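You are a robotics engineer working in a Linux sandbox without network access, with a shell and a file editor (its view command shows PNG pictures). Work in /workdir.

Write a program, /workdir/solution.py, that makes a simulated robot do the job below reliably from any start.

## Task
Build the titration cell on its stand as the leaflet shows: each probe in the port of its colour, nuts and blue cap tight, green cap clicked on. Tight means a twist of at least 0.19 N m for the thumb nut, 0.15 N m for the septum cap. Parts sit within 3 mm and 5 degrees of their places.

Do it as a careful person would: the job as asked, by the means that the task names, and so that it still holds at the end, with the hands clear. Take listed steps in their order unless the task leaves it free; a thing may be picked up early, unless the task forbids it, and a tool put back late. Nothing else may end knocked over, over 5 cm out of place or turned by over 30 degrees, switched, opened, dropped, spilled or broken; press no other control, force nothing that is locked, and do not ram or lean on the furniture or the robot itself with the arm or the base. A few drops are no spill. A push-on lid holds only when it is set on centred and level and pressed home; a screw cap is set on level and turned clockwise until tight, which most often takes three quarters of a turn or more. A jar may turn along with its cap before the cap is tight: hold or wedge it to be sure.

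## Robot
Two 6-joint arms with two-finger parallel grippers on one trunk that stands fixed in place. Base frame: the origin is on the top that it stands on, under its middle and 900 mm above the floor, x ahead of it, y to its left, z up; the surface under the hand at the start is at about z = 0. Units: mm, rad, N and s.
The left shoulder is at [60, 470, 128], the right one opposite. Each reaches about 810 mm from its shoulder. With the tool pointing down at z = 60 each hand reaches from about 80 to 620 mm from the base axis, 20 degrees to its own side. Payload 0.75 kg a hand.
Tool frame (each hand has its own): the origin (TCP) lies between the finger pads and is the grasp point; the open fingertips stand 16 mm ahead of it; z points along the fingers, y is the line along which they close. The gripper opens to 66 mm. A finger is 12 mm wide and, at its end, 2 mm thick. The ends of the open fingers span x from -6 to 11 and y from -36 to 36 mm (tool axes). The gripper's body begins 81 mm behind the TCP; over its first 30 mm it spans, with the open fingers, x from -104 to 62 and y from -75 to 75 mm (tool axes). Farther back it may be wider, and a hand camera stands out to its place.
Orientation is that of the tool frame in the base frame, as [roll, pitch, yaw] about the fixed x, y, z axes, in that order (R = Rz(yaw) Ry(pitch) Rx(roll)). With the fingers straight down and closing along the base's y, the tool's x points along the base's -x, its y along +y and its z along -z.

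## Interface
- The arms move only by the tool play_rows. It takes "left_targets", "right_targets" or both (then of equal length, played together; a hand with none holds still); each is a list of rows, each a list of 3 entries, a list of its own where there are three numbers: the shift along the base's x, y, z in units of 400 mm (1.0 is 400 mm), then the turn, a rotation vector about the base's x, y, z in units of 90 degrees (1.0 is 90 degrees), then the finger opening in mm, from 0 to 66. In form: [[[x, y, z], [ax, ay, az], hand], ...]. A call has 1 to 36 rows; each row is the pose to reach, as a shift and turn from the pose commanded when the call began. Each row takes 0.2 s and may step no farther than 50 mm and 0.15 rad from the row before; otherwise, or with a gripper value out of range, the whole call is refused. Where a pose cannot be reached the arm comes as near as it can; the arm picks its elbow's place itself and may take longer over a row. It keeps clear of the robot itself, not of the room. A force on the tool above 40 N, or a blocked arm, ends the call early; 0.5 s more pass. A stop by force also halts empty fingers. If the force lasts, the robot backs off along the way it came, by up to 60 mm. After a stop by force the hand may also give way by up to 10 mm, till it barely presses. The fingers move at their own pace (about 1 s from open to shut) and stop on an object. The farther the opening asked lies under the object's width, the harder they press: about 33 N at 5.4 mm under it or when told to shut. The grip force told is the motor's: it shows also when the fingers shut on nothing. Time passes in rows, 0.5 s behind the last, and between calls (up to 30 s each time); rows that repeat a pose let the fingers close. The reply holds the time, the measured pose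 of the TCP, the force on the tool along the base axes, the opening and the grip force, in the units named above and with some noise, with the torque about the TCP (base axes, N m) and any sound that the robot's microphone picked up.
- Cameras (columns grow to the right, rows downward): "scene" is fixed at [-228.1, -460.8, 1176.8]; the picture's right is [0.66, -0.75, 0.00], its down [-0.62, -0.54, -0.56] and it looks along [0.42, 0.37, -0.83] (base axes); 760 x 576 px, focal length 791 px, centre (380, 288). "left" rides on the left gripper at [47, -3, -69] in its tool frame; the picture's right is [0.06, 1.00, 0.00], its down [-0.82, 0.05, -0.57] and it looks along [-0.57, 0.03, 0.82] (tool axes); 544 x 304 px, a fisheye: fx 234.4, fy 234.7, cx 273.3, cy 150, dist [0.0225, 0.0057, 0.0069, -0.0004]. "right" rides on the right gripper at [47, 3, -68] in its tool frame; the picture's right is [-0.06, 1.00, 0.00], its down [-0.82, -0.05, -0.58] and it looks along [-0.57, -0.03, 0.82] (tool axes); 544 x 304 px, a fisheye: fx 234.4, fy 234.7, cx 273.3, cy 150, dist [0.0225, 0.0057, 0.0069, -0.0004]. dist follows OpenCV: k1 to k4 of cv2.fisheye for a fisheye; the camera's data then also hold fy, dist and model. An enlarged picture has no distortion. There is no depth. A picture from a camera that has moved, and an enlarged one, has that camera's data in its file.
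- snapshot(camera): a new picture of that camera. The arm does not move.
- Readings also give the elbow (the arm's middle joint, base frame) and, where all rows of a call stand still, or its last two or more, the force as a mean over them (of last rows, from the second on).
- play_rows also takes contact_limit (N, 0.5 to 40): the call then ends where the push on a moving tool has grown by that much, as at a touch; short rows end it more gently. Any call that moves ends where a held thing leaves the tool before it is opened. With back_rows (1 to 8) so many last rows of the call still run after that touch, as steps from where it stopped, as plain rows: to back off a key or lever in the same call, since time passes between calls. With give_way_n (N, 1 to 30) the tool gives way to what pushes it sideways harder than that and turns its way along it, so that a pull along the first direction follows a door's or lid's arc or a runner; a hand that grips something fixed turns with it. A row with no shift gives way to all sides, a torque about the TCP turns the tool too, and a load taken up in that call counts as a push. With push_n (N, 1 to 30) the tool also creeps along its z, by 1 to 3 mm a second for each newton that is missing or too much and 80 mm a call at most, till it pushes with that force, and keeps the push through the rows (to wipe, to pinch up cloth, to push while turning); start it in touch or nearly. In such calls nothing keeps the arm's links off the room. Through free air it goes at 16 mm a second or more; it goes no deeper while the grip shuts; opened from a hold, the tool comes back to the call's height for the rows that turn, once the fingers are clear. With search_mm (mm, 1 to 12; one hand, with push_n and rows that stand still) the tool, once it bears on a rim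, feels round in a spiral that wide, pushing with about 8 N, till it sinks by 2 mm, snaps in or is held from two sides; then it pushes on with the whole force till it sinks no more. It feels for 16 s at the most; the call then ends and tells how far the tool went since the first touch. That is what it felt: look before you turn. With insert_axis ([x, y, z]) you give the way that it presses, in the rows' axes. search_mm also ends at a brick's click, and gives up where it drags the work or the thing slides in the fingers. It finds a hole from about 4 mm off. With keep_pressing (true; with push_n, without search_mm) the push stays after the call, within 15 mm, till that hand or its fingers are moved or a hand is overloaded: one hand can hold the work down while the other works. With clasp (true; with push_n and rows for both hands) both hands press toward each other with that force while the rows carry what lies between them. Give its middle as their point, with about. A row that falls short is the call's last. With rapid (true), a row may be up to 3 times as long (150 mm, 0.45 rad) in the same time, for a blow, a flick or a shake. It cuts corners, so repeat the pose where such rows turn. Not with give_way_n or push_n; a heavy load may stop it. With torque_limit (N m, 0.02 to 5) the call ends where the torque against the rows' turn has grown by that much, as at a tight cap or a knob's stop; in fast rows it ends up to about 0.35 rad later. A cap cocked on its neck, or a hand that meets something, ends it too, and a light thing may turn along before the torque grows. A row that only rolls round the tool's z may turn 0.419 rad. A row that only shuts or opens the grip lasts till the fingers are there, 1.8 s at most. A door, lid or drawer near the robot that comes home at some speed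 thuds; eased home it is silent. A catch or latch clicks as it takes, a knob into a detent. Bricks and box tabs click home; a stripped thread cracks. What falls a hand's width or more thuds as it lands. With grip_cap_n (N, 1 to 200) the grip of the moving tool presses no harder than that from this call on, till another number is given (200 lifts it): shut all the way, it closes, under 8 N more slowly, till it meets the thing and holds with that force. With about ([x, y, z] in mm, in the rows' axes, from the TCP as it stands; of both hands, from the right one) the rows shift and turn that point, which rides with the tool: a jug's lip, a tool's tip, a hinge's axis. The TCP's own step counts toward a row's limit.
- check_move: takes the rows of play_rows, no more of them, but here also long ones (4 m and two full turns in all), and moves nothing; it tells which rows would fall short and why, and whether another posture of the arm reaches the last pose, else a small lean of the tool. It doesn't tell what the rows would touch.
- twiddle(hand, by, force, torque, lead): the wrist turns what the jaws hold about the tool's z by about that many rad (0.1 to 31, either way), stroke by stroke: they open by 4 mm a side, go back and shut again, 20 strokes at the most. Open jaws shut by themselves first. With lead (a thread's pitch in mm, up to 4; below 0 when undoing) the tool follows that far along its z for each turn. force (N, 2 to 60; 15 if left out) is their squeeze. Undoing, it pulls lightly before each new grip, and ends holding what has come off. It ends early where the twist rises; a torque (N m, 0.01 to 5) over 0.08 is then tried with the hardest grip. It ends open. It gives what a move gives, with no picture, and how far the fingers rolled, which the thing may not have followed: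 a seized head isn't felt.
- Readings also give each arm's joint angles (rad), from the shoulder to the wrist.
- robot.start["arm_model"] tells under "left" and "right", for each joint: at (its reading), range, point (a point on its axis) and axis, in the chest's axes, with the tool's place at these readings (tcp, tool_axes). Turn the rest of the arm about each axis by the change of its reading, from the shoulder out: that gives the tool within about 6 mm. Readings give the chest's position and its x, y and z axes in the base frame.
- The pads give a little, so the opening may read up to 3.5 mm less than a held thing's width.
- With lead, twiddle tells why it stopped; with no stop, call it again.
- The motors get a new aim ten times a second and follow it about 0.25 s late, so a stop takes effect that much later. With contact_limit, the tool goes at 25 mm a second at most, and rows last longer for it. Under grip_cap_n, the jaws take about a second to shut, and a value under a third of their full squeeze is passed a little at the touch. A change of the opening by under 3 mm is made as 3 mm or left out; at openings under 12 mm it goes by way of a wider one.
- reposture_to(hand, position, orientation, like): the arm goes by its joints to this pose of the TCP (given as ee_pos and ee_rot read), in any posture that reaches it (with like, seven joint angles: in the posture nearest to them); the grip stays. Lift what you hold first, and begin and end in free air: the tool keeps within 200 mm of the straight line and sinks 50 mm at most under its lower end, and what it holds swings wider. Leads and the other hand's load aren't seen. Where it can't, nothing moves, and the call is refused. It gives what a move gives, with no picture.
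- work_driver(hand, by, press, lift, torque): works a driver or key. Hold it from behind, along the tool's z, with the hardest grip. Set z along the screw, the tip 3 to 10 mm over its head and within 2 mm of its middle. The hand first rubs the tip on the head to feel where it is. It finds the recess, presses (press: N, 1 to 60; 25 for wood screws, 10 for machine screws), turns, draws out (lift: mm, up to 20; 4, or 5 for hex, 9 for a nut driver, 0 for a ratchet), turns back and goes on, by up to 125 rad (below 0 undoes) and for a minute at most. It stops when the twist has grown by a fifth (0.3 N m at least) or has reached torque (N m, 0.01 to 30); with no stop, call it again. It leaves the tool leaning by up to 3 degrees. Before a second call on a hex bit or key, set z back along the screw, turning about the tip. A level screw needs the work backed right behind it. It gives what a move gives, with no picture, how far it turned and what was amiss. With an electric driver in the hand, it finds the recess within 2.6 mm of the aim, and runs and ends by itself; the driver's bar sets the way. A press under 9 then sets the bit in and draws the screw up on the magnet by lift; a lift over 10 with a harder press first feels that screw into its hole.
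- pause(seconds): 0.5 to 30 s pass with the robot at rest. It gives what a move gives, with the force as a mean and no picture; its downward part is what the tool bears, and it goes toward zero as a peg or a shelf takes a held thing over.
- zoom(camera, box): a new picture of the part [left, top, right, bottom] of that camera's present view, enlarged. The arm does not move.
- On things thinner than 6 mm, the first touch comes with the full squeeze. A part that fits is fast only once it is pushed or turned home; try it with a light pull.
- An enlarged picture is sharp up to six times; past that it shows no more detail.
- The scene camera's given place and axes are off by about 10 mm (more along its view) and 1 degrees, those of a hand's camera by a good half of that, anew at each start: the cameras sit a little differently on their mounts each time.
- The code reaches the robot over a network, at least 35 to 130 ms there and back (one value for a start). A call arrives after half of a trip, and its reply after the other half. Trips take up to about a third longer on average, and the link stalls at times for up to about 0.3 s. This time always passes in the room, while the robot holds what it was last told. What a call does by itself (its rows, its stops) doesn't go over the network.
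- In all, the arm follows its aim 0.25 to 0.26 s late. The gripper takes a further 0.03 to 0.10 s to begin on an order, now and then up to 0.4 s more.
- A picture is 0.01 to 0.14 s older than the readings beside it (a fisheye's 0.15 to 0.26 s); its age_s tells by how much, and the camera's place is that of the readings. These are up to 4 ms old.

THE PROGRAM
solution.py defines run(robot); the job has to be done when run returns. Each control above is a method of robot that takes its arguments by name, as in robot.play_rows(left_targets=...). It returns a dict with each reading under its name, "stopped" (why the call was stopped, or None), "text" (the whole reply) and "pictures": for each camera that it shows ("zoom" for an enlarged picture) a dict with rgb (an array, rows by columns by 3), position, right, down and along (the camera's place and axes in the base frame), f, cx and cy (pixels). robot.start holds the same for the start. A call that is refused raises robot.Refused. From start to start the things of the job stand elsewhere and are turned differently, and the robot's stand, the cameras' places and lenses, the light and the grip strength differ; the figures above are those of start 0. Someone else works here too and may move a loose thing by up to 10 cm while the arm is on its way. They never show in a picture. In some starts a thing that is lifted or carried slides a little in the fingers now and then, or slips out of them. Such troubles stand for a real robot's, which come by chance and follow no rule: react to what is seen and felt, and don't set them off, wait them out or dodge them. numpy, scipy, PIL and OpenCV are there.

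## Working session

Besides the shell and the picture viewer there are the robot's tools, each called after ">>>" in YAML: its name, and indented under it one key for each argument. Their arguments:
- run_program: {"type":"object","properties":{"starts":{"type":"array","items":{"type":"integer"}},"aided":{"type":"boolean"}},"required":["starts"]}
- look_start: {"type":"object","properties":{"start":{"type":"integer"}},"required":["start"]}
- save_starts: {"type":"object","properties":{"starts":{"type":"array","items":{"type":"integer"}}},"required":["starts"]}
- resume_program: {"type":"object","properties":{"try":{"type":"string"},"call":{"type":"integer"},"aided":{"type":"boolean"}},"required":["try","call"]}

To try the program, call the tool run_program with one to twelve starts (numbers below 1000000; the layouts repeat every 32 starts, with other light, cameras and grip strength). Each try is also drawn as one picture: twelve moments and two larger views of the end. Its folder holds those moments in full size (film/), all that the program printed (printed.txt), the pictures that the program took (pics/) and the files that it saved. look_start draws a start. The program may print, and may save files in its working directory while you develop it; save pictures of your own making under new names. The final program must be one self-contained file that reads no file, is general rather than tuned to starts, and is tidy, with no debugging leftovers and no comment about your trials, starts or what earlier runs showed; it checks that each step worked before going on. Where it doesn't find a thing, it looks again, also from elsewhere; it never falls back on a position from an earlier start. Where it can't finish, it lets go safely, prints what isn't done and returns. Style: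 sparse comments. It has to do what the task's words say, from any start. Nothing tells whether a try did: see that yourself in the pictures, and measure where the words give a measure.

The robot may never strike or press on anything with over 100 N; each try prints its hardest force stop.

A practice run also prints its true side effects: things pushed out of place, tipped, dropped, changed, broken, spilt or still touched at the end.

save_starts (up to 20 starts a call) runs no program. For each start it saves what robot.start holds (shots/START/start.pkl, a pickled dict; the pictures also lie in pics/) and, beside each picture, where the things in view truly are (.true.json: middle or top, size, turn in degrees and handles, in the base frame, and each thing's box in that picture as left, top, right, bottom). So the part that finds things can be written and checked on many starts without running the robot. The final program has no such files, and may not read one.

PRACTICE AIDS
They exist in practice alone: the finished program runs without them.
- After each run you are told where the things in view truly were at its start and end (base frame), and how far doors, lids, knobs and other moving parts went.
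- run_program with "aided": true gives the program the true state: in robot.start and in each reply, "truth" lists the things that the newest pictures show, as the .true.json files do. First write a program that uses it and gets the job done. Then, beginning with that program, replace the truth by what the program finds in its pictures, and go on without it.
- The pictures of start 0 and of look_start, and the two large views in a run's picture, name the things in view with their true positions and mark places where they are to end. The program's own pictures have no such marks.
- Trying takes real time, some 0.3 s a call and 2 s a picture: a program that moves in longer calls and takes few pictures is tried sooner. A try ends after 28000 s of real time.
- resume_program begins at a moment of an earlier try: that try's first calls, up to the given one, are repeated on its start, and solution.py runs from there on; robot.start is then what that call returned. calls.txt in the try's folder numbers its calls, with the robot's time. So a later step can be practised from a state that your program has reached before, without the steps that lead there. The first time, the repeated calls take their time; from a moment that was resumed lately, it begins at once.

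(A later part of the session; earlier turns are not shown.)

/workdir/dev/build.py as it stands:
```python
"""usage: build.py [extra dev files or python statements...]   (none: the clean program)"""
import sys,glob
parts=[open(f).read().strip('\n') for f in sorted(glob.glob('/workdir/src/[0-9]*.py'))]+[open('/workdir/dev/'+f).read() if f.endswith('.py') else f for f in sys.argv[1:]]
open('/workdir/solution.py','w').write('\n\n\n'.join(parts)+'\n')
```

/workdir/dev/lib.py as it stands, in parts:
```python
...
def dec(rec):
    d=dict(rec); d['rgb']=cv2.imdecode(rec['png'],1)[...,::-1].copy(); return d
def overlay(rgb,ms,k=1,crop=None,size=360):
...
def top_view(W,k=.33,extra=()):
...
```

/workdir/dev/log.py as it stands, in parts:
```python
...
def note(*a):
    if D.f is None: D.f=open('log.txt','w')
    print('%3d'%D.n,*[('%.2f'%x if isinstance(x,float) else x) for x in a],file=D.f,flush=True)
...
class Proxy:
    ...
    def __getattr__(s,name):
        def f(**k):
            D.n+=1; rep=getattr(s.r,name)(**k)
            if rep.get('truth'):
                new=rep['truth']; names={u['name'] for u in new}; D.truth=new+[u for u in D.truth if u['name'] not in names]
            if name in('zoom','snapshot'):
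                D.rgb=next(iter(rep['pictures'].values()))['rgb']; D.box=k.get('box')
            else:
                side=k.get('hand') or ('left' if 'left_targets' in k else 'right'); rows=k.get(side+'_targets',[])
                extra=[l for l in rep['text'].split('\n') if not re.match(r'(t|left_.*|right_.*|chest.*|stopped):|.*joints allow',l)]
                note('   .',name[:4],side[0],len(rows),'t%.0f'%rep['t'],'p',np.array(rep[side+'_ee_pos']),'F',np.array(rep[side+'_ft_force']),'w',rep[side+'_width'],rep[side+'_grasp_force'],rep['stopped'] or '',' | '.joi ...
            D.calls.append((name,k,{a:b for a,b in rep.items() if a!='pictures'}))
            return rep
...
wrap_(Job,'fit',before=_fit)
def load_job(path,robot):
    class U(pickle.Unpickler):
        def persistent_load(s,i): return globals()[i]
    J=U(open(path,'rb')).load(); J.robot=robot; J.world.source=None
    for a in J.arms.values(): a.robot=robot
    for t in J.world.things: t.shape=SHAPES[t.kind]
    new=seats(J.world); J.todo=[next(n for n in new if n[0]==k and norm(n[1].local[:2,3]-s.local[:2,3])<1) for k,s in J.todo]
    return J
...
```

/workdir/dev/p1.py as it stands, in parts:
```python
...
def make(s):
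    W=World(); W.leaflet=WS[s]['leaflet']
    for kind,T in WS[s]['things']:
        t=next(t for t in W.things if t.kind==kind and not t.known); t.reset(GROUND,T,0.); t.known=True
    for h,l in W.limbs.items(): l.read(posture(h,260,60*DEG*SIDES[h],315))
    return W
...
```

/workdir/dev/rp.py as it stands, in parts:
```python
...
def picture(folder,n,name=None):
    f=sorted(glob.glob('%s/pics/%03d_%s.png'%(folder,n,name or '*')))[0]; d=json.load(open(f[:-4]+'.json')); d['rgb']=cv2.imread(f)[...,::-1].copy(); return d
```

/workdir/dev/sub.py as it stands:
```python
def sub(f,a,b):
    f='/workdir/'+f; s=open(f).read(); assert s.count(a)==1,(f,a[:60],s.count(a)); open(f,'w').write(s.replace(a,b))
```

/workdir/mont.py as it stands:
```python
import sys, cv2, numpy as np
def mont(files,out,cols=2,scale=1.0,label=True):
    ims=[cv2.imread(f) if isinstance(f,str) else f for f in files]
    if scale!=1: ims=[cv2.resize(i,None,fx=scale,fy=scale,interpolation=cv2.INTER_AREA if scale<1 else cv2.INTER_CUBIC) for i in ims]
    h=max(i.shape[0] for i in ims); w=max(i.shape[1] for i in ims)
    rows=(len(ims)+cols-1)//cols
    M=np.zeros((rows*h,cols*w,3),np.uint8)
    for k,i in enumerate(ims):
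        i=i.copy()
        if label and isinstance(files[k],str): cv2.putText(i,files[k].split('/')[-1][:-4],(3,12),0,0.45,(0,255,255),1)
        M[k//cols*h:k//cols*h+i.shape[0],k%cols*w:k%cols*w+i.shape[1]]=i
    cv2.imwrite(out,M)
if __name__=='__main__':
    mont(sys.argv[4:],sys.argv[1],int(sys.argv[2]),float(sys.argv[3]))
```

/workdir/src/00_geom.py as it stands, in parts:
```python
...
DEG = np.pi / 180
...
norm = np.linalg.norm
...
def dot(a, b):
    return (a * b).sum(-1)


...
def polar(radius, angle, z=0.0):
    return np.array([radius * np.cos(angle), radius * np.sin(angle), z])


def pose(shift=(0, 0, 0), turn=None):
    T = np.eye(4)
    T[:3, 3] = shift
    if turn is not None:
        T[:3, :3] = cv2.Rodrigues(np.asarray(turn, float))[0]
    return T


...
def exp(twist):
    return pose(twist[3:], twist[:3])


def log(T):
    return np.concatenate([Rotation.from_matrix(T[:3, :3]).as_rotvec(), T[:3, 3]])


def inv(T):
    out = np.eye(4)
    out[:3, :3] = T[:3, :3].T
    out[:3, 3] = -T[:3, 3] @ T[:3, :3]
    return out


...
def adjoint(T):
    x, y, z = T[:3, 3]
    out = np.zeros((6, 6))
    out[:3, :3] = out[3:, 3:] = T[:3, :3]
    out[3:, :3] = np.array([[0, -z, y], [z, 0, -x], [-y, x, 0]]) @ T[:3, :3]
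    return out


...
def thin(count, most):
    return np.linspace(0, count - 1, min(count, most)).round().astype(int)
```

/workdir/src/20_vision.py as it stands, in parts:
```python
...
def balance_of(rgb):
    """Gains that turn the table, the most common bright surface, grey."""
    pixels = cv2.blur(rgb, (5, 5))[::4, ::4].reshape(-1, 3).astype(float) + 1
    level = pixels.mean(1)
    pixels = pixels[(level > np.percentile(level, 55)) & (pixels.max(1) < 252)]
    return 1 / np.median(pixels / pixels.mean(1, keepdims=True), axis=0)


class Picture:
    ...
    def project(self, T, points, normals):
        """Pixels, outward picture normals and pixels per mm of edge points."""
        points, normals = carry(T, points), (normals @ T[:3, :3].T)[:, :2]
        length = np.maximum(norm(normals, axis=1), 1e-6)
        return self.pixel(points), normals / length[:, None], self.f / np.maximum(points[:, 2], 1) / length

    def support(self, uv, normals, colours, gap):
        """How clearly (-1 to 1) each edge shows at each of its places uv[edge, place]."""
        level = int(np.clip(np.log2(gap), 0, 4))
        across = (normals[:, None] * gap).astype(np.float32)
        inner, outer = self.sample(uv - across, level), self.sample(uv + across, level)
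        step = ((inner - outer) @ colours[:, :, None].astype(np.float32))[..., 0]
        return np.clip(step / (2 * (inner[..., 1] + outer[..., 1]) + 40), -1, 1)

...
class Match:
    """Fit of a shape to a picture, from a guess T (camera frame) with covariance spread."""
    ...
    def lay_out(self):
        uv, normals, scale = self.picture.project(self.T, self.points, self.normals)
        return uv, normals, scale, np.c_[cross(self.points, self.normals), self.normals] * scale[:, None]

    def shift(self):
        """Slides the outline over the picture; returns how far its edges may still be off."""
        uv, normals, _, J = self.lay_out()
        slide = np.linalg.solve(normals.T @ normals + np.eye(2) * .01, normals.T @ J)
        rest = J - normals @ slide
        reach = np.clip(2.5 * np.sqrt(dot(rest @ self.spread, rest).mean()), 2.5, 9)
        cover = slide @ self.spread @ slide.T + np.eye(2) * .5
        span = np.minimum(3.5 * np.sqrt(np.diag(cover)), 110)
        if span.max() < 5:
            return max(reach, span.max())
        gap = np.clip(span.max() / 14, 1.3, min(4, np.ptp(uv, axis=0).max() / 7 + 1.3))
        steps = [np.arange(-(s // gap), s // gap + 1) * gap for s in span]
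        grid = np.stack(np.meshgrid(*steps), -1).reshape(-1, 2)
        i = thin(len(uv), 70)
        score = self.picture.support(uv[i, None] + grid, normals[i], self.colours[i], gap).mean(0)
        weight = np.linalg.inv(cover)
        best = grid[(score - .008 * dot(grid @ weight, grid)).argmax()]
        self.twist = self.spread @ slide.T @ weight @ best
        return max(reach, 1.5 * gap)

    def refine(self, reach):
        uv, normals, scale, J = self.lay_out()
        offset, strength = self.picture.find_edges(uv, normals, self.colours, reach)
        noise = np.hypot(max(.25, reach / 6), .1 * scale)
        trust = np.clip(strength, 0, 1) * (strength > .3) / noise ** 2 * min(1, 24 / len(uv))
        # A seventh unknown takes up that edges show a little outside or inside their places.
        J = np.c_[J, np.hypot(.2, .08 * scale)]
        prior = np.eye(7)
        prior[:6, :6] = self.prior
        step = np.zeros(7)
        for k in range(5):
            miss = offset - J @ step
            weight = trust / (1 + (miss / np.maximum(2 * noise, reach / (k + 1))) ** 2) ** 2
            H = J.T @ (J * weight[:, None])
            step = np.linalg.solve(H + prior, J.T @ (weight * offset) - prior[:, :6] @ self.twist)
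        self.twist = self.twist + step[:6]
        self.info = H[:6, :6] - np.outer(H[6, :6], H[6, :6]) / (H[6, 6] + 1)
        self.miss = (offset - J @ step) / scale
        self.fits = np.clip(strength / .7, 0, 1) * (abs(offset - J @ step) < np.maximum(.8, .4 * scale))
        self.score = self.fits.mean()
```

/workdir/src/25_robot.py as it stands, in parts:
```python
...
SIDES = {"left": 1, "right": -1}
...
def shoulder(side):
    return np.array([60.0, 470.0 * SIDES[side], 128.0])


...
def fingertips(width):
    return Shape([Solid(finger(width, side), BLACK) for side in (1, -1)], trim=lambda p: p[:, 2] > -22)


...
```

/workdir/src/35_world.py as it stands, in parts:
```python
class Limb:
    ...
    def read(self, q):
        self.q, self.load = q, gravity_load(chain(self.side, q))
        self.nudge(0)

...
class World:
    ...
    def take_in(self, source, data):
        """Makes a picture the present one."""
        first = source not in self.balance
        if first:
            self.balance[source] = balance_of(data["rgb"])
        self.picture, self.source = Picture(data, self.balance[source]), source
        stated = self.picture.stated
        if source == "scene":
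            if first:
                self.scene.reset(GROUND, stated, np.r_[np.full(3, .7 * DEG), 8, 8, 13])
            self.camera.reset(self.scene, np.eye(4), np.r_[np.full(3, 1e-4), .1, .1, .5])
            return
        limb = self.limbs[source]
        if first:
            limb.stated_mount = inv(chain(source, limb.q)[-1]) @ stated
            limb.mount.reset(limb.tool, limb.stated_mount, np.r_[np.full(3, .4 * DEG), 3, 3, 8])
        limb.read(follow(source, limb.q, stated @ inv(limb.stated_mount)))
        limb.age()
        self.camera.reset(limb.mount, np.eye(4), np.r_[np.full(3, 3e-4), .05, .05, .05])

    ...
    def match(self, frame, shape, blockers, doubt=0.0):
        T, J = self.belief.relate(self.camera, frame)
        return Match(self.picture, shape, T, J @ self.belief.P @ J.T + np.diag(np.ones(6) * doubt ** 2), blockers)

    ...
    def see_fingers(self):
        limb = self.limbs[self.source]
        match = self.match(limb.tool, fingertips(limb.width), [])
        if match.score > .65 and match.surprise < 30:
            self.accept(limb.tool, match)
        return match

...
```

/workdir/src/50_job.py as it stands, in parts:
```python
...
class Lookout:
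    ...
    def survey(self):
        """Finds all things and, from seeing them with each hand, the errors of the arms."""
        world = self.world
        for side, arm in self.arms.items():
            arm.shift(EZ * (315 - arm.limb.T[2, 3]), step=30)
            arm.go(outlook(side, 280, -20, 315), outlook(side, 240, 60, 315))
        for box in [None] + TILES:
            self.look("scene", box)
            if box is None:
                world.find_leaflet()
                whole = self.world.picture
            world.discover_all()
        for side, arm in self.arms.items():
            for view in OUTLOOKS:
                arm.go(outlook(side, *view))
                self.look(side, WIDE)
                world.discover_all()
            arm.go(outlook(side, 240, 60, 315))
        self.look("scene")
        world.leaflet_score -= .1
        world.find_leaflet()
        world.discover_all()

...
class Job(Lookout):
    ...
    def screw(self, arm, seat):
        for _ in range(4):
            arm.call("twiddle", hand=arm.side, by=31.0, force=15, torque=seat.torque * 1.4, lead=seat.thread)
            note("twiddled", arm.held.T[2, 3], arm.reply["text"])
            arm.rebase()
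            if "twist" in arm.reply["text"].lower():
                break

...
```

```bash
cd /workdir && grep -o 'fing[0-9]*/[0-9]*' runs/011_start12/log.txt | tr '\n' ' '; echo; grep -o 'fing[0-9]*/[0-9]*' runs/011_start1/log.txt | tr '\n' ' '; echo; grep -o 'fing[0-9]*/[0-9]*' runs/011_start8/log.txt | tr '\n' ' '; cat dev/cl.py dev/t2.py
```

```text
fing83/9 fing63/2 fing85/2 fing92/1 fing74/0 fing92/0 fing93/1 fing90/0 fing100/0 fing99/0 fing72/0 fing100/0 fing25/2 fing24/2 fing28/3 fing41/5 fing38/4 fing32/3 fing30/3 fing36/3 fing33/3 fing32/2 fing31/3 fing42/4 fing41/5 fing39/3 fing40/4 fing37/5 fing39/4 
fing96/10 fing95/0 fing98/0 fing97/0 fing88/0 fing100/0 fing100/7 fing94/0 fing100/0 fing100/0 fing80/0 fing100/0 fing91/0 fing88/0 fing89/0 fing94/0 fing96/0 fing100/0 fing98/0 fing100/0 fing89/1 
fing99/2 fing86/0 fing96/0 fing97/0 fing81/0 fing100/0 fing100/10 fing95/0 fing100/0 fing100/0 fing86/0 fing97/0 fing100/1 fing86/1 fing88/1 fing99/2 fing99/1 fing96/1 fing100/0 fing100/0 fing100/2 fing98/0 fing97/0 fing95/0 fing100/0 fing91/0 fing100/0 fing100/0 fing93/0 from lib import *
C=pickle.load(open('/workdir/dev/coll.pkl','rb'))
def world_of(c):
    W=World(); W.leaflet=c['leaflet']
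    for kind,T in c['things']:
        t=next(t for t in W.things if t.kind==kind and not t.known); t.reset(GROUND,T,0.); t.known=True
    for h,(q,e,w) in c['limbs'].items(): W.limbs[h].errors=e; W.limbs[h].width=w; W.limbs[h].read(q)
    d=dec(c['rec']); W.picture=Picture(d,c['bal']); W.source=c['source']; W.camera.reset(GROUND,c['cam'],0.)
    return W,d['rgb']
def cases(kind,tags,shown=.7):
    for c in C:
        if c['tag'] not in tags: continue
        T=[T for k,T in c['things'] if k==kind]
        if not T: continue
        P=carry(inv(c['cam'])@T[0],SHAPES[kind].middle); r=c['rec']
        if P[2]<20 or abs(P[0]/P[2])*r['f']>r['cx'] or abs(P[1]/P[2])*r['f']>r['cy']: continue
        W,rgb=world_of(c); th=W[kind]
        m=W.match(th,th.shape,W.blockers(th),spread(.3,1*(th.shape.turn>0),1,.5))
        if m.shown>shown and m.count>=12: yield c,W,rgb,m
def both(rgb,m,size=260):
    return [overlay(rgb,[],crop=m,size=size),overlay(rgb,[m],crop=m,size=size)]
if __name__=='__main__':
    kind=sys.argv[1]; L=[(c['s'],m.score,overlay(rgb,[m] if sys.argv[3]=='1' else [],crop=m,size=250)) for c,W,rgb,m in cases(kind,sys.argv[2].split(','))]
    print([(s,round(sc,2)) for s,sc,_ in L]); mont([L[i][2] for i in thin(len(L),24)],'../tmp/a.png',6)
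from lib import *
def survey(s,verbose=False):
    D=pickle.load(open(f'../runs/008_start{s}/log.pkl','rb')); W=World(); full=D['scene'][0]; truth=D['start']['truth']; ims=[]
    for h in SIDES: W.limbs[h].read(myq(h,full['q'][h]))
    t0=time.time(); txt=''
    def disc(tag):
        nonlocal txt
        for th in W.missing():
            if th.kind in SLOTS: continue
            ok=W.discover(th)
            if ok and tag!="f": txt+=" %s:%s"%(tag,th.kind[:4])
    W.take_in('scene',dec(full)); W.find_leaflet(); disc('f'); W.track_all()
    for r in D['scene'][1:5]:
        W.take_in('scene',dec(r)); W.track_all(); disc('t')
    t1=time.time()
    for h in SIDES:
        for i,r in enumerate(D[h]):
            W.limbs[h].read(rec_q(r)); W.limbs[h].width=r['width']; d=dec(r); W.take_in(h,d); mf=W.see_fingers(); ms=W.track_all(); disc(h[0]+str(i))
            if verbose: print(h,i,'f%.2f'%mf.score,' '.join('%s%d/%d%s'%(t.kind[:4],m.score*100,m.surprise,'' if m.seen else '!') for t,m in ms.items() if m.count>=12))
            ims.append(draw_world(W,d['rgb'],[mf,*ms.values()]))
        W.limbs[h].read(myq(h,full['q'][h]))
    E=errors(W,truth); e=np.array([x for v in E.values() for x in v if x is not None])
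    print(s,'t %.1f %.1f'%(t1-t0,time.time()-t1),txt,'MISS',[t.kind for t in W.missing()],'BAD',[k for k,v in E.items() for x in v if x is not None and (norm(x[:3]-np.median(e,0)[:3])>8 or abs(x[3])>3)],'mean',e.mean(0)[:2],'sd',e.std(0)[:3])
    if verbose:
        for h,l in W.limbs.items(): print(h,l.errors[:6]/DEG,l.errors[7:11]*1000,log(inv(l.stated_mount)@l.mount.local)*[57,57,57,1,1,1])
    return W,ims
if __name__=='__main__':
    for s in map(int,sys.argv[1:]): W,ims=survey(s,len(sys.argv)==2)
    mont(ims,'../tmp/a.png',4,.8)
```

```bash
cd /workdir && python - <<'E'
import sys; sys.path.insert(0,'dev')
from sub import sub
s=open('src/20_vision.py').read()
a=s.index('    def shift(self):'); b=s.index('    def refine(self, reach):')
s=s[:a]+'''    def shift(self):
        """Slides the outline over the picture, in several sizes or turns if these are in doubt.
        Returns how far its edges may still be off."""
        uv, normals, _, J = self.lay_out()
        slide = np.linalg.solve(normals.T @ normals + np.eye(2) * .01, normals.T @ J)
        root = np.linalg.cholesky(self.spread)
        _, doubts, modes = np.linalg.svd((J - normals @ slide) @ root / np.sqrt(len(J)), full_matrices=False)
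        count = min(int(doubts[0] / 1.5), 4)
        mode = root @ modes[0] * (count > 0)
        doubts[0] /= 2 * count + 1
        reach, spread = np.clip(2.5 * norm(doubts), 2.5, 9), self.spread - np.outer(mode, mode) * .9
        cover = slide @ spread @ slide.T + np.eye(2) * .5
        span = np.minimum(3.5 * np.sqrt(np.diag(cover)), 110)
        if span.max() < 5 and not count:
            return max(reach, span.max())
        gap = np.clip(span.max() / 14, 1.3, min(4, np.ptp(uv, axis=0).max() / 7 + 1.3))
        gap = max(gap, doubts[0]) if count else gap
        steps = [np.arange(-(s // gap), s // gap + 1) * gap for s in span]
        grid = np.stack(np.meshgrid(*steps), -1).reshape(-1, 2)
        i, weight, best = thin(len(uv), 70), np.linalg.inv(cover), -np.inf
        for k in np.arange(-count, count + 1) * 2.8 / (count + .5):
            uv, normals, _ = self.picture.project(self.guess @ exp(mode * k), self.points[i], self.normals[i])
            score = self.picture.support(uv[:, None] + grid, normals, self.colours[i], gap).mean(0)
            score -= .008 * (dot(grid @ weight, grid) + k * k)
            if score.max() > best:
                best, self.twist = score.max(), mode * k + spread @ slide.T @ weight @ grid[score.argmax()]
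        return max(reach, 1.5 * gap)

'''+s[b:]
open('src/20_vision.py','w').write(s)
E
ls runs/011_start12/pics | head -40; cat runs/011_start12/pics/*left*.json | head -40; head -30 runs/011_start12/log.txt | cut -c1-160
```

```text
000_left.json
000_left.png
000_right.json
000_right.png
000_scene.json
000_scene.png
009_scene.json
009_scene.png
010_zoom.json
010_zoom.png
012_zoom.json
012_zoom.png
013_zoom.json
013_zoom.png
014_zoom.json
014_zoom.png
017_zoom.json
017_zoom.png
019_zoom.json
019_zoom.png
022_zoom.json
022_zoom.png
024_zoom.json
024_zoom.png
027_zoom.json
027_zoom.png
029_zoom.json
029_zoom.png
036_zoom.json
036_zoom.png
038_zoom.json
038_zoom.png
041_zoom.json
041_zoom.png
043_zoom.json
043_zoom.png
046_zoom.json
046_zoom.png
048_zoom.json
048_zoom.png
{"position": [287.0, 109.4, 294.2], "right": [-0.0544, 0.9984, 0.013], "down": [0.8231, 0.0374, 0.5667], "along": [0.5653, 0.0415, -0.8239], "f": 234.4, "cx": 273.3, "cy": 150.0, "fy": 234.7, "dist": [0.0225, 0.0057, 0.0069, -0.0004], "model": "fisheye", "age_s": 0.235}  1    . play l 6 t2 p [332.8 113.9 313.3] F [-5.   8.  -7.7] w 66.00 0.00  left joints allow a turn about the tool's z of: [3.84, -2.094]
  2    . play l 36 t10 p [254.8 625.7 315.2] F [3.2 2.6 3.4] w 66.00 0.10  left joints allow a turn about the tool's z of: [2.967, -2.967]
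  3    . play l 10 t12 p [181.1 676.2 313.8] F [ 1.1  1.5 -0.8] w 66.00 0.10  left joints allow a turn about the tool's z of: [2.967, -2.967]
  4    . play r 5 t14 p [ 364.4 -203.1  313.7] F [-5.9 -5.  -6.4] w 66.00 0.10  right joints allow a turn about the tool's z of: [2.269, -3.665]
  5    . play r 36 t22 p [ 189.7 -672.5  314.5] F [ 2.2 -4.6  3.7] w 66.00 0.00  right joints allow a turn about the tool's z of: [2.967, -2.967]
  6    . play r 4 t23 p [ 179.  -676.8  313.7] F [ 0.9 -2.3  3.1] w 66.00 0.10  right joints allow a turn about the tool's z of: [2.967, -2.967]
  7    # s f716
  7 found stand [286.09  46.5   76.5 ] true [279.  44.  77.] tilt0 z[0.0, 153.0] est-true [ 7.1  2.5 -0.5]
  7 found rack [ 354.42 -185.45   37.25] 
  7 found head [571.46 404.7   15.99] true [567. 393.  16.] tilt0 z[0.0, 32.0] est-true [ 4.5 11.7 -0. ]
  7 found centring ring [370.9  298.35   8.  ] true [366. 289.   8.] tilt0 z[0.0, 16.0] est-true [ 4.9  9.3 -0. ]
  7 found blue cap [ 396.77 -401.68   10.6 ] true [ 384. -407.   11.] tilt0 z[0.0, 21.0] est-true [12.8  5.3 -0.4]
  7 found green cap [492.1   18.94   9.5 ] true [483.  10.  10.] tilt0 z[0.0, 19.0] est-true [ 9.1  8.9 -0.5]
  7 found septum [ 203.7  -188.16    7.  ] true [ 194. -191.    7.] tilt0 z[0.0, 14.0] est-true [ 9.7  2.8 -0. ]
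  7 found nut [272.51 -86.98  12.5 ] true [263. -92.  13.] tilt0 z[4.0, 21.0] est-true [ 9.5  5.  -0.5]
  7 found nut [ 391.09 -137.85   12.5 ] true [ 381. -144.   13.] tilt0 z[4.0, 21.0] est-true [10.1  6.1 -0.5]
  7 found nut [ 215.47 -274.25    8.5 ] true [ 205. -277.    9.] tilt0 z[0.0, 17.0] est-true [10.5  2.7 -0.5]
  8    # s f1432 stan70/0 rack96/0 gree98/0 nut86/0 nut87/0 drai100/0 dosi100/0 elec94/0 dryi79/0
  9    # s f1432 stan69/0 rack96/1 cent100/0!(12) blue97/0 gree100/0 sept100/0 nut85/0 nut84/0 nut100/0 drai100/0 dosi100/0 elec95/0 dryi77/0
 10    # s f1432 stan74/0 rack93/0 head99/0 cent95/0 gree100/0 nut97/1
 10 found cross [451.25 188.46   5.74] true [450. 181.   6.] tilt0 z[0.0, 12.0] est-true [ 1.3  7.5 -0.3]
 11    # s f1432 stan72/0 cent97/0 cros81/9
 12    . play l 23 t36 p [335.  518.7 314.3] F [-3.9 -0.1 -3.2] w 66.00 0.20  left joints allow a turn about the tool's z of: [2.269, -3.665]
 13    # l f260 fing83/9 stan78/0!(5) head80/9 cent81/1
 13 found seal ring [223.17 487.71   6.01] true [239. 475.   6.] tilt0 z[0.0, 12.0] est-true [-15.8  12.7   0. ]
 14    . play l 10 t39 p [522.9 407.7 326.2] F [-6.4 -0.2 -3.6] w 66.00 0.20  left joints allow a turn about the tool's z of: [2.967, -2.967]
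 15    # l f260 fing63/2 head85/18
 16    . play l 13 t43 p [326.  270.9 304.9] F [ 5.7 -3.1  2.9] w 66.00 0.10  left joints allow a turn about the tool's z of: [4.189, -1.745]
 17    # l f260 fing85/2 stan54/8 head81/0 seal93/10 cent91/3 gree100/1 cros74/10
 18    . play l 16 t47 p [407.9 167.2 333.6] F [-3.3  3.1 -2.5] w 66.00 0.10  left joints allow a turn about the tool's z of: [2.967, -2.967]
```

```bash
cd /workdir/dev && cat > f1.py <<'E'
from lib import *
rng=np.random.default_rng(0)
def load(p):
    d=json.load(open(p+'.json')); d['rgb']=cv2.imread(p+'.png')[...,::-1].copy(); return d
cases=[]
calls=pickle.load(open('../runs/011_start12/calls.pkl','rb'))
rep=calls[11][2]; d=load('../runs/011_start12/pics/017_zoom')
T=pose(rep['left_ee_pos'],Rotation.from_euler('xyz',rep['left_ee_rot']).as_rotvec())
cases.append(('12l',d,T))
for s in (0,1,2,3,4,7,8,10,12,15,16,17):
    D=pickle.load(open(f'../runs/008_start{s}/log.pkl','rb'))
    for h in SIDES:
        r=D[h][0]; T=np.eye(4); T[:3,:3]=r['R']; T[:3,3]=r['p']; cases.append((f'{s}{h[0]}',dec(r),T))
sig=np.r_[np.full(3,.4*DEG),3,3,8]; ims=[]
for name,d,T in cases:
    P=Picture(d,balance_of(d['rgb'])); mount=inv(T)@P.stated
    def fit(mount):
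        G=inv(mount); J=adjoint(mount)
        return Match(P,fingertips(66),G,J@np.diag(sig**2)@J.T,[])
    t0=time.time(); m=fit(mount); t=time.time()-t0; best=inv(m.T)
    res=[fit(best@exp(sig*rng.normal(size=6))) for _ in range(20)]
    bad=[(round(r.score,2)) for r in res if norm((r.T-m.T)[:3,3])>2.5]
    print(name,'%.2f %.1f %.2fs'%(m.score,m.surprise,t),log(inv(mount)@best)[3:],'shown %.2f'%m.shown,'bad',bad)
    ims.append(overlay(d['rgb'],[m]))
mont(ims[:8],'../tmp/a.png',4,.7)
E
python f1.py
```

```text
12l 0.95 3.6 0.02s [ 3.68  1.34 -8.21] shown 1.00 bad []
0l 0.99 1.0 0.02s [-0.92 -0.62 -0.29] shown 1.00 bad []
0r 1.00 5.7 0.02s [-1.21  4.2  10.06] shown 0.98 bad []
1l 1.00 13.1 0.02s [-8.37  4.29 12.51] shown 0.94 bad [np.float64(0.61)]
1r 1.00 8.0 0.02s [-5.73  0.25 -1.61] shown 1.00 bad []
2l 1.00 3.0 0.02s [3.68 1.2  5.41] shown 1.00 bad []
2r 0.99 1.7 0.02s [-0.74  1.3  -0.69] shown 1.00 bad []
3l 1.00 4.7 0.02s [-4.71 -1.57 -8.59] shown 1.00 bad []
3r 0.99 6.7 0.02s [ 6.6   0.38 -9.3 ] shown 1.00 bad []
4l 1.00 7.2 0.02s [ 3.91 -5.72  4.1 ] shown 1.00 bad []
4r 0.97 3.8 0.02s [ 2.82 -3.14  1.75] shown 1.00 bad []
7l 0.97 5.5 0.02s [-2.74  1.76 -5.44] shown 1.00 bad []
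7r 0.93 10.6 0.02s [ 8.32  3.09 -3.7 ] shown 1.00 bad []
8l 1.00 1.5 0.02s [-0.81  0.92  1.57] shown 1.00 bad [np.float64(0.73)]
8r 1.00 10.5 0.02s [ 7.51 -4.96  6.88] shown 0.97 bad []
10l 1.00 2.3 0.02s [-2.01 -0.49  1.89] shown 1.00 bad []
10r 0.99 8.5 0.02s [ 4.31 -0.17 10.83] shown 0.97 bad [np.float64(0.55)]
12l 1.00 3.5 0.02s [ 2.98  2.46 -7.32] shown 1.00 bad []
12r 0.96 2.2 0.02s [-1.78 -3.35 -3.56] shown 1.00 bad [np.float64(0.55)]
15l 1.00 13.2 0.02s [-0.82 -9.58 -0.02] shown 1.00 bad []
15r 0.97 6.1 0.02s [5.08 0.86 2.08] shown 1.00 bad []
16l 1.00 2.4 0.02s [-2.19  2.08 -2.13] shown 1.00 bad []
16r 1.00 4.4 0.02s [-4.15 -0.58  1.52] shown 1.00 bad []
17l 1.00 1.6 0.02s [ 2.06 -1.85 -0.89] shown 1.00 bad []
17r 1.00 2.6 0.02s [ 3.06 -0.82  4.25] shown 1.00 bad []
```

```bash
cd /workdir && python - <<'E'
import sys; sys.path.insert(0,'dev')
from sub import sub
sub('src/35_world.py',"np.r_[np.full(3, .4 * DEG), 3, 3, 8]","np.r_[np.full(3, .4 * DEG), 4.5, 4, 7.5]")
sub('src/35_world.py',"match.score > .65 and match.surprise < 30","match.score > .78 and match.surprise < 30")
sub('src/50_job.py',"                whole = self.world.picture\n","")
E
cd dev && timeout 550 python p1.py 8 1 12 0 2
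```

```text
8 [359, 614] cent:l12 glas:l0 cros:l0 seal:l0 head:l0 NUT!!! (l12 nut:l0 (r0 nut:l0 sept:l0 (l12 blue:l0 drai:l24 elec:r45 dosi:r33 dryi:l33 gree:r33 10.8s
1 [361, 681] cent:l12 glas:l0 (r0 cros:l0 seal:l0 head:l0 nut:l0 (r33 nut:l0 (r0 nut:l0 sept:l12 (r0 blue:l0 dryi:l33 drai:l24 dosi:l40 elec:r52 gree:l24 12.6s
12 [479, 559] cent:l12 glas:l12 cros:l0 seal:l0 head:l0 NUT!!! NUT!!! nut:r0 sept:r12 BLUE!!! dosi:r33 elec:r24 dryi:r24 drai:r24 gree:l24 20.2s
0 [477, 729] cent:l12 glas:l0 (r12 cros:l0 seal:l0 head:l0 (r0 nut:l0 (r12 nut:l0 (r12 nut:l0 (r12 sept:l12 blue:l0 drai:l24 elec:r58 dryi:l33 dosi:l45 gree:l45 12.1s
2 [448, 578] cent:l12 glas:l0 CROS!!! seal:l0 head:l0 (l24 nut:l0 (r40 nut:l0 nut:r0 sept:r24 (l12 blue:l0 elec:r24 dosi:r33 dryi:r33 drai:r24 gree:l24 18.4s
```

```bash
cd /workdir/dev && cat e6.py g1.py g2.py; python g2.py | head -70
```

```text
import pickle,time
def run(robot):
    W=World(); arms={s:Arm(robot,W.limbs[s]) for s in SIDES}; out=[]
    rng=np.random.default_rng(int(abs(robot.start['pictures']['scene']['position'][0])*1000))
    for s,a in arms.items():
        a.shift(EZ*(315-a.limb.T[2,3]),step=30); a.go(outlook(s,280,-20,315),outlook(s,240,60,315))
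    t0=time.time()
    for s,a in arms.items():
        a.go(outlook(s,330,-10,300))
        t1=time.time()
        while time.time()-t1<150:
            q=outlook(s,rng.uniform(140,620),rng.uniform(-110,10) if rng.random()<.85 else rng.uniform(10,110),rng.uniform(15,380) if rng.random()<.5 else rng.uniform(15,120),*((0,rng.uniform(-160,160)) if rng.random()<.7 else (rng.uniform(0,60),rng.uniform(-30,30))))
            if not within_range(q): continue
            rows=[]
            for k in np.linspace(0,1,9)[1:]:
                st=pose_miss(a.aim,chain(s,a.limb.q+(q-a.limb.q)*k)[-1]); rows.append([(st[3:]/400).tolist(),(st[:3]/(np.pi/2)).tolist(),30.])
            try: r=robot.check_move(**{s+'_targets':rows})
            except Exception as e: r=dict(text='REFUSED '+str(e))
            out.append((s,q,r['text']))
        a.go(outlook(s,240,60,315))
    pickle.dump(out,open('log.pkl','wb')); print(len(out))
    for o in out[:4]: print(o[2][:300])
from lib import *
import re,collections
S=[o for f in glob.glob('../runs/012_*/log.pkl') for o in pickle.load(open(f,'rb'))]
why=collections.Counter(); G=[]
for s,q,t in S:
    m=re.search(r'short: row ([\d, ]+) \(row \d: ([^;]*);',t)
    why[m.group(2) if m else t[:40]]+=1
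    if not m: G.append((s,q,0,0))
    elif 'body' in m.group(2):
        rows=[int(x) for x in m.group(1).split(',')]; q0=outlook(s,330,-10,300)
        G.append((s,q0+(q-q0)*rows[0]/8,1,float(re.search(r'short by ([\d.]+)',t).group(1))))
        if rows[0]>1: G.append((s,q0+(q-q0)*(rows[0]-1)/8,0,0))
print(why,len(G)); pickle.dump(G,open('guard.pkl','wb'))
ims=[]
for lo,hi in ((0,70),(70,130),(130,200),(200,280),(280,400)):
    im=np.full((520,640,3),255,np.uint8)
    for s,q,b,d in G:
        T=chain(s,q)[-1]; p=T[:3,3]
        if lo<=p[2]<hi and T[2,2]<-.99: cv2.circle(im,(int(400-p[1]*SIDES[s]*.6),int(420-p[0]*.6)),2,(0,0,255) if b else (0,170,0),-1)
    cv2.drawMarker(im,(400,420),(0,0,0)); cv2.drawMarker(im,(int(400-470*.6),int(420-36)),(0,0,0)); cv2.putText(im,'z %d-%d'%(lo,hi),(5,20),0,.6,(0,0,0)); ims.append(im)
mont(ims,'../tmp/a.png',3)
from lib import *
G=pickle.load(open('guard.pkl','rb')); ims=[]
for side in SIDES:
  for sg in (-1,1):
    im=np.full((500,480,3),255,np.uint8)
    for s,q,b,d in G:
        if s==side and q[0]*sg>50*DEG: cv2.circle(im,(int((abs(q[0])/DEG-50)*10),int(250-q[1]/DEG*3.3)),2,(0,0,255) if b else (0,170,0),-1)
    for a in range(50,100,5): cv2.putText(im,str(a),((a-50)*10,495),0,.4,(0,0,0)); cv2.line(im,((a-50)*10,480),((a-50)*10,0),(220,220,220))
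    for a in range(-60,70,20): cv2.putText(im,str(a),(450,int(250-a*3.3)),0,.4,(0,0,0))
    cv2.putText(im,'%s %d'%(side,sg),(5,20),0,.6,(0,0,0)); ims.append(im)
im=np.full((500,480,3),255,np.uint8)
for s,q,b,d in G:
    if abs(q[0])<66*DEG:
        T=chain(s,q)[-1]; r=reach(s,T[:3,3])
        if r<260: cv2.circle(im,(int((r-120)*3),int(480-T[2,3]*1.5)),2 if T[2,2]<-.999 else 4,(0,0,255) if b else (0,170,0),-1)
for a in range(120,260,20): cv2.putText(im,str(a),((a-120)*3,495),0,.4,(0,0,0))
ims.append(im); mont(ims,'../tmp/a.png',3)
for s,q,b,d in G:
    if b and abs(q[0])<70*DEG: T=chain(s,q)[-1]; print(s[0],(q/DEG).round(),'r%d z%d'%(reach(s,T[:3,3]),T[2,3]),d,end=' | ')
l [ 67. -28.  93.   0. 115.  13.] r185 z347 4.0 | l [ 69.  -5. 109.   0.  76.  -6.] r323 z159 18.0 | l [ 67.   1. 117.  -0.  37. -12.] r417 z107 9.0 | l [ 69.   2.  72.   0.  90. -16.] r412 z321 27.0 | l [ 67. -21. 118.   0.  45.   5.] r369 z238 10.0 | l [-29. -27. 155.   0.  52. 112.] r154 z36 27.0 | l [-62. -26. 155.   0.  51. -43.] r155 z34 17.0 | l [68.  3. 96. -0. 50. -8.] r472 z204 20.0 | l [ 70.  17.  81.   0.  82. -35.] r442 z157 36.0 | l [ 69.   6. 109.   0.  65. -91.] r361 z94 21.0 | l [-15. -31. 150.   0.  60.  60.] r158 z67 5.0 | l [   0.  -24.  155.    0.   50. -135.] r159 z31 13.0 | l [ 67. -30. 124.   0.  86.  76.] r199 z194 7.0 | l [ 68. -51. 125.  -0.  62. -13.] r232 z301 7.0 | r [-68.  22.  92.   0.  21.  13.] r582 z118 27.0 | r [-68. -16.  82.   0. 113.  19.] r252 z352 9.0 | r [  20.  -18.  154.    0.   44. -102.] r174 z16 7.0 | r [-69.  26.  90.   0.  64. -83.] r455 z36 27.0 | r [  50.  -26.  159.    0.   47. -143.] r143 z20 45.0 | r [-66. -10. 101.  -0.  41.  15.] r456 z295 7.0 | r [  3. -36. 152.   0.  64.  90.] r140 z72 16.0 | r [ -67.   14.  101.    0.   65. -105.] r402 z75 9.0 |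 r [ 30. -28. 155.   0.  52. -81.] r150 z38 31.0 | r [-66.  -3.  90.   0.  93. -52.] r343 z244 4.0 | r [-69.  23.  72.   0.  85. -37.] r471 z153 31.0 | l [ 34. -25. 152.   0.  53. -71.] r167 z46 12.0 | l [ 66.  23.  88.   0.  69. -73.] r451 z73 5.0 | l [ 68.  12. 100.   0.  68.  36.] r397 z98 20.0 | l [ 67. -13. 108.  -0.  46.  16.] r414 z256 10.0 | l [ 67. -15.  90.  -0.  94.  20.] r307 z316 9.0 | l [ 69.  -3. 124.   0.  59. 101.] r301 z78 22.0 | l [ 68.  14.  61.   0. 104.   6.] r421 z279 23.0 | l [ 68.   3. 111.   0.  56.   9.] r387 z110 23.0 | l [ 68.  -5. 117.   0.  67.  63.] r312 z116 16.0 | l [ 67. -30. 160.   0.  31.  -4.] r195 z33 8.0 | l [-36. -33. 154.   0.  59.  76.] r144 z58 27.0 | l [-13. -22. 156.   0.  47. 129.] r159 z23 16.0 | l [ 68.  -4. 127.  -0.  24.   2.] r401 z103 22.0 | r [  5. -27. 153.   0.  54. -96.] r158 z46 9.0 | r [ 22. -28. 155.   0.  53. 110.] r150 z38 28.0 | r [-69.  25.  73.   0.  82. 103.] r477 z133 32.0 | r [-69.  16.  64.  -0.  55. -13.] r574 z314 39.0 | r [-66.  28.  81.  -0.  70.  22.] r482 z67 3.0 | r [-68. -22.  91.   0. 112.  16.] r219 z340 11.0 | r [-68.  25.  78.  -0.  62.  18.] r523 z115 26.0 | r [ 23. -30. 156.   0.  54. 133.] r146 z41 31.0 | r [-67.   5. 116.   0.  59. 127.] r341 z66 13.0 | r [-41. -19. 152.   0.  47. -63.] r176 z26 8.0 | r [ 55. -26. 154.   0.  52.  58.] r158 z39 20.0 | r [-10. -29. 151.   0.  58. 110.] r161 z61 3.0 | r [-68.  -2. 112.  -0.  51. -21.] r394 z138 17.0 | r [-70.  17.  54.   0. 109. -94.] r427 z295 34.0 | l [ 66. -62. 148.   0.  60.   7.] r174 z174 3.0 | l [-53. -43. 168.   0.  34.   4.] r154 z28 13.0 | l [ 69.  -2.  68.   0. 114.  15.] r324 z349 17.0 | l [  -3.  -31.  156.    0.   55. -102.] r142 z44 23.0 | l [-46. -19. 153.   0.  47. -57.] r175 z24 9.0 | l [-59. -30. 172.   0.   4. -15.] r198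 z15 6.0 | l [ 69. -18.  86.   0. 112.  68.] r243 z344 17.0 | l [-44. -36. 151.   0.  65. 132.] r143 z80 10.0 | l [ -21.  -37.  149.    0.   68. -107.] r144 z90 8.0 | l [  68.   -1.  125.    0.   56. -119.] r303 z59 17.0 | l [ 14. -49. 164.   0.  43. -22.] r160 z58 7.0 | r [-69. -34. 113.   0. 101.  47.] r174 z267 14.0 | r [-18. -54. 167.   0.  41.  20.] r156 z55 15.0 | r [ 38. -20. 155.   0.  45. -85.] r164 z17 21.0 | r [-69.  14.  67.   0.  99. -16.] r424 z252 27.0 | r [-69. -21.  99.   0. 102.  40.] r240 z292 16.0 | r [-67.  19.  89.   0.  72. -18.] r439 z100 17.0 | r [-68.  -9. 118.   0.  70.   7.] r295 z134 18.0 | r [ -67.    9.  105.    0.   66. -111.] r378 z95 15.0 | r [-68.  14. 113.   0.  53. -75.] r368 z23 18.0 | r [ 13. -34. 166.  -0.  31.  11.] r161 z16 23.0 | r [-69. -29. 137.   0.  72. 113.] r191 z125 19.0 | r [-67.  -0.  96.   0.  84.  21.] r357 z197 11.0 | r [-66. -27. 151.  -0.  49. -12.] r187 z56 6.0 | r [ 15. -36. 165.   0.  36. -24.] r153 z22 23.0 | r [-69.  13.  88.   0.  78. -34.] r420 z145 26.0 | r [  17.  -26.  158.    0.   47. -102.] r145 z21 39.0 | r [-69. -30. 134.   0.  21. -22.] r355 z228 19.0 | r [-67.  -7. 131.   0.  57.  -7.] r271 z68 13.0 | r [ -7. -21. 156.   0.  45. -95.] r161 z17 15.0 | r [-67.  24.  71.  -0.  75.  -9.] r509 z154 17.0 | r [ 64. -48. 165.  -0.  46. -22.] r145 z48 14.0 | r [-69.  -3. 128.  -0.  36.  10.] r353 z71 22.0 | l [ 69.  17. 103.   0.  61. -49.] r404 z51 26.0 | l [-19. -38. 157.   0.  55.  23.] r142 z55 9.0 | l [ 66.  11.  98.   0.  57. -22.] r445 z121 6.0 | l [-60. -23. 155.   0.  48. 133.] r161 z27 19.0 | l [ 70.  -3. 120.  -0.  59.  17.] r324 z96 27.0 | l [ 67. -59. 113.   0.  83. -20.] r150 z361 3.0 | l [ -3. -25. 153.   0.  52.  44.] r161 z40 7.0 | l [69.  8. 98. -0. 73. -8.] r394 z135 28.0 | l [ 69. -10. 105.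   0.  40.   2.] r445 z259 29.0 | l [ 67. -11. 120.  -0.  32. -23.] r409 z178 15.0 | l [ 67.   5. 123.   0.  28. -19.] r404 z55 13.0 | l [69. 35. 56.  0. 75. 19.] r568 z142 33.0 | r [ -67.    6.  118.    0.   57. -131.] r339 z56 11.0 | r [-68.  37.  54.   0.  89.  60.] r527 z127 27.0 | r [   9.  -26.  156.    0.   50. -157.] r149 z29 10.0 | r [-68.   9. 100.   0.  71. -82.] r388 z119 19.0 | r [ 18. -33. 152.   0.  62.  75.] r149 z69 16.0 | r [-69.   5.  89.   0.  86. 124.] r384 z200 25.0 | r [ 14. -37. 149.   0.  68.  61.] r143 z91 5.0 | r [-67.  12. 107.   0.  61. -28.] r383 z65 7.0 | r [ 61. -31. 154.   0.  57. 103.] r147 z53 27.0 | r [ 16. -24. 159.  -0.  40. -11.] r162 z15 9.0 | r [ -66.   12.  106.    0.   62. -145.] r384 z70 7.0 | r [-68. -19. 136.   0.  63. -17.] r225 z96 12.0 | r [ -68.   -0.  124.    0.   56. -116.] r306 z60 16.0 | r [-70. -32. 120.   0.  91.   6.] r192 z222 15.0 | r [ 37. -56. 171.   0.  33. -11.] r160 z46 10.0 | r [ 65. -71. 168.   0.  47.  27.] r151 z84 7.0 | r [-69.  20.  97.   0.  63.  52.] r426 z52 30.0 | 
```

```bash
cd /workdir/dev && cat > lay2.py <<'E'
from p1 import *
ims=[]
for s in range(20):
    W=make(s); img=top_view(W,.27); k=.27
    px=lambda P:tuple(int(v) for v in ((750-P[1])*k,(900-P[0])*k))
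    for h in SIDES:
        cv2.line(img,px(shoulder(h)),px(shoulder(h)+polar(600,-75.4*DEG*SIDES[h])),(0,0,255),1,cv2.LINE_AA)
    cv2.putText(img,str(s),(5,15),0,.5,(0,0,0),1); ims.append(img)
mont(ims,'../tmp/a.png',4)
E
python lay2.py
```

```text
(no output)
```

View /workdir/tmp/a.png

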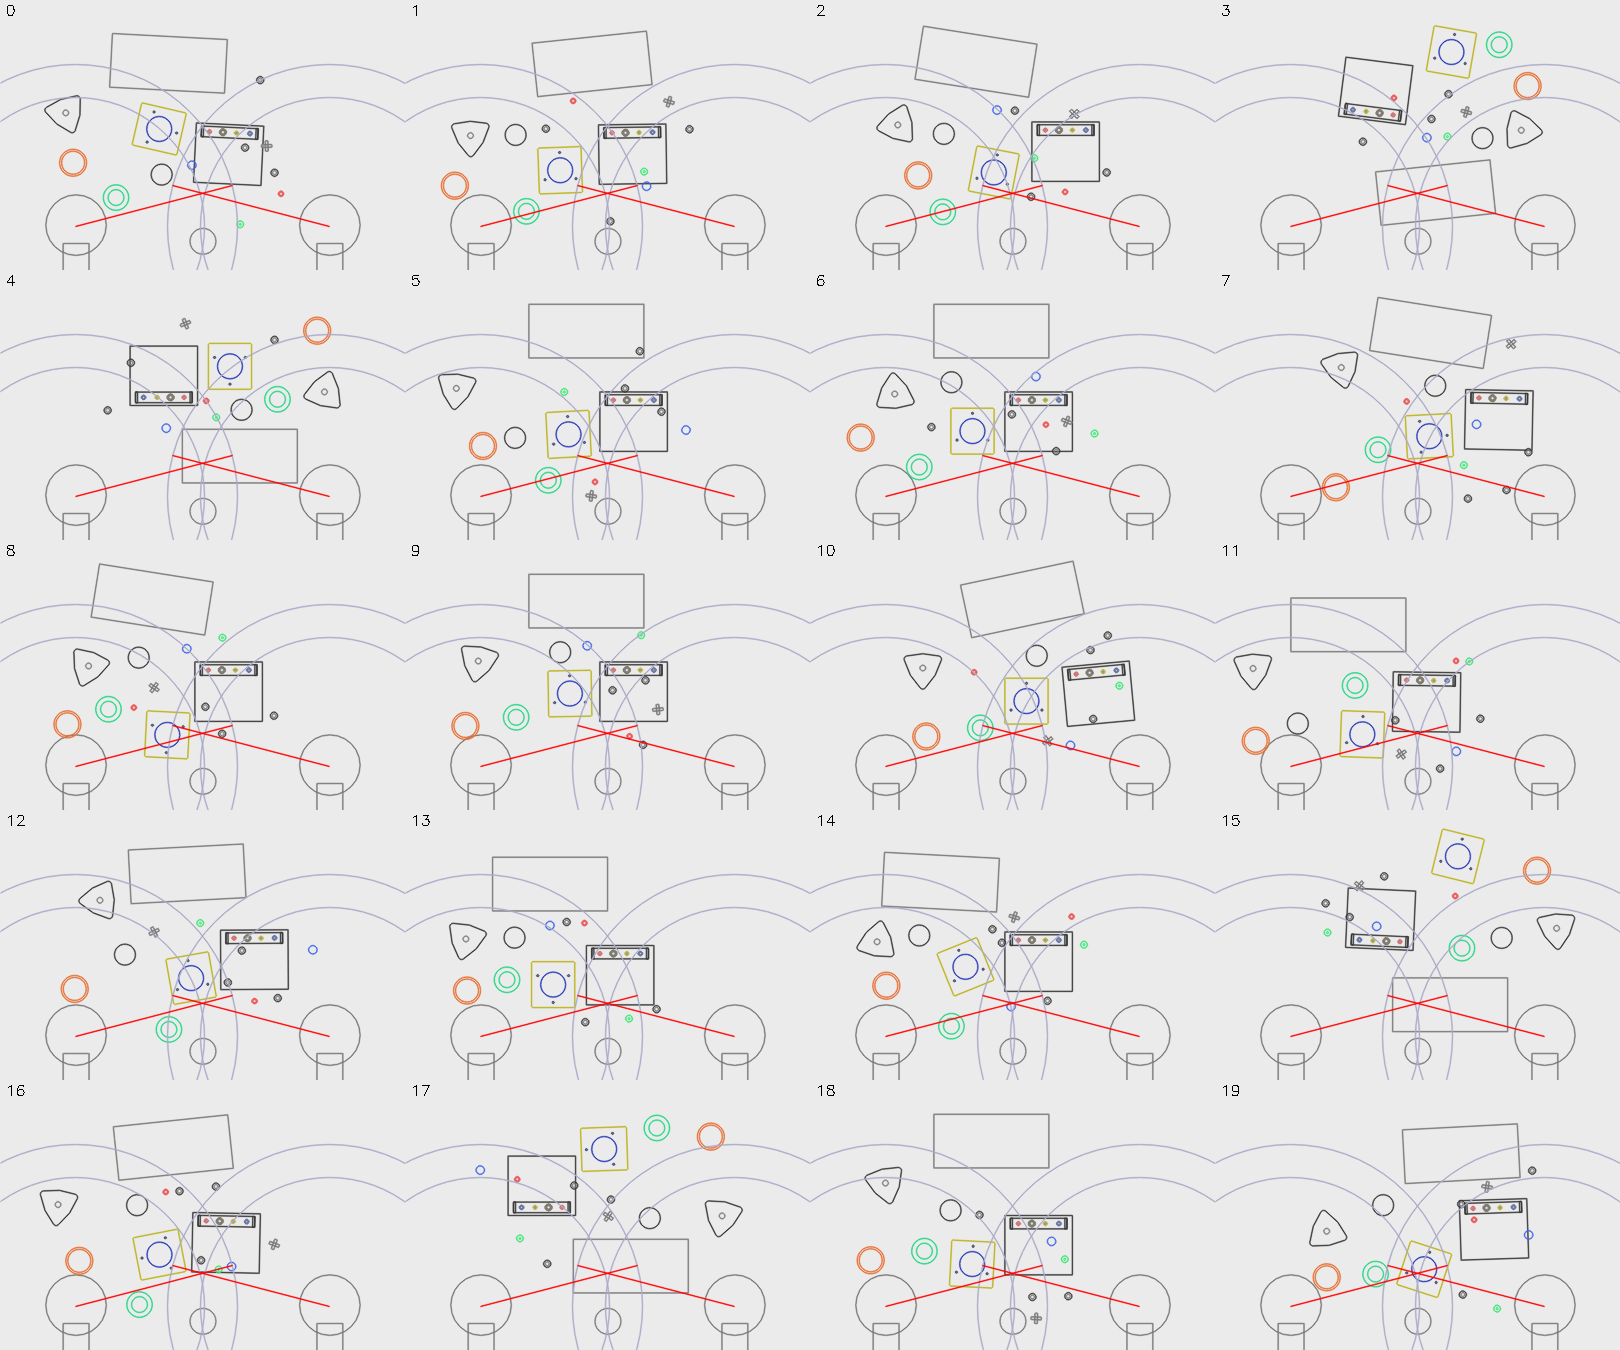

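```bash
cd /workdir && python - <<'E'
import sys; sys.path.insert(0,'dev')
from sub import sub
sub('dev/log.py',"def load_job(path,robot):","""_oldfit=Job.fit
def _skipfit(J,kind,seat):
    try: _oldfit(J,kind,seat)
    except Trouble as t:
        note('SKIPPED',kind,t)
        if not getattr(D,'skip',0) or any(a.held for a in J.arms.values()) or 'dev stop' in str(t): raise
Job.fit=_skipfit
def load_job(path,robot):""")
sub('dev/log.py',"|.*joints allow',l)]","|\\w+ joints allow',l)]")
sub('src/50_job.py',"""            note("twiddled", arm.held.T[2, 3], arm.reply["text"])""","""            note("twiddled", arm.held.T[2, 3], arm.reply["text"], arm.reply.keys())""")
E
grep -n "joints allow" dev/log.py; python dev/build.py log.py "D.skip=1; D.resume='/workdir/runs/011_start8/ck_151.pkl'"
```

```text
25:                extra=[l for l in rep['text'].split('\n') if not re.match(r'(t|left_.*|right_.*|chest.*|stopped):|\w+ joints allow',l)]
```

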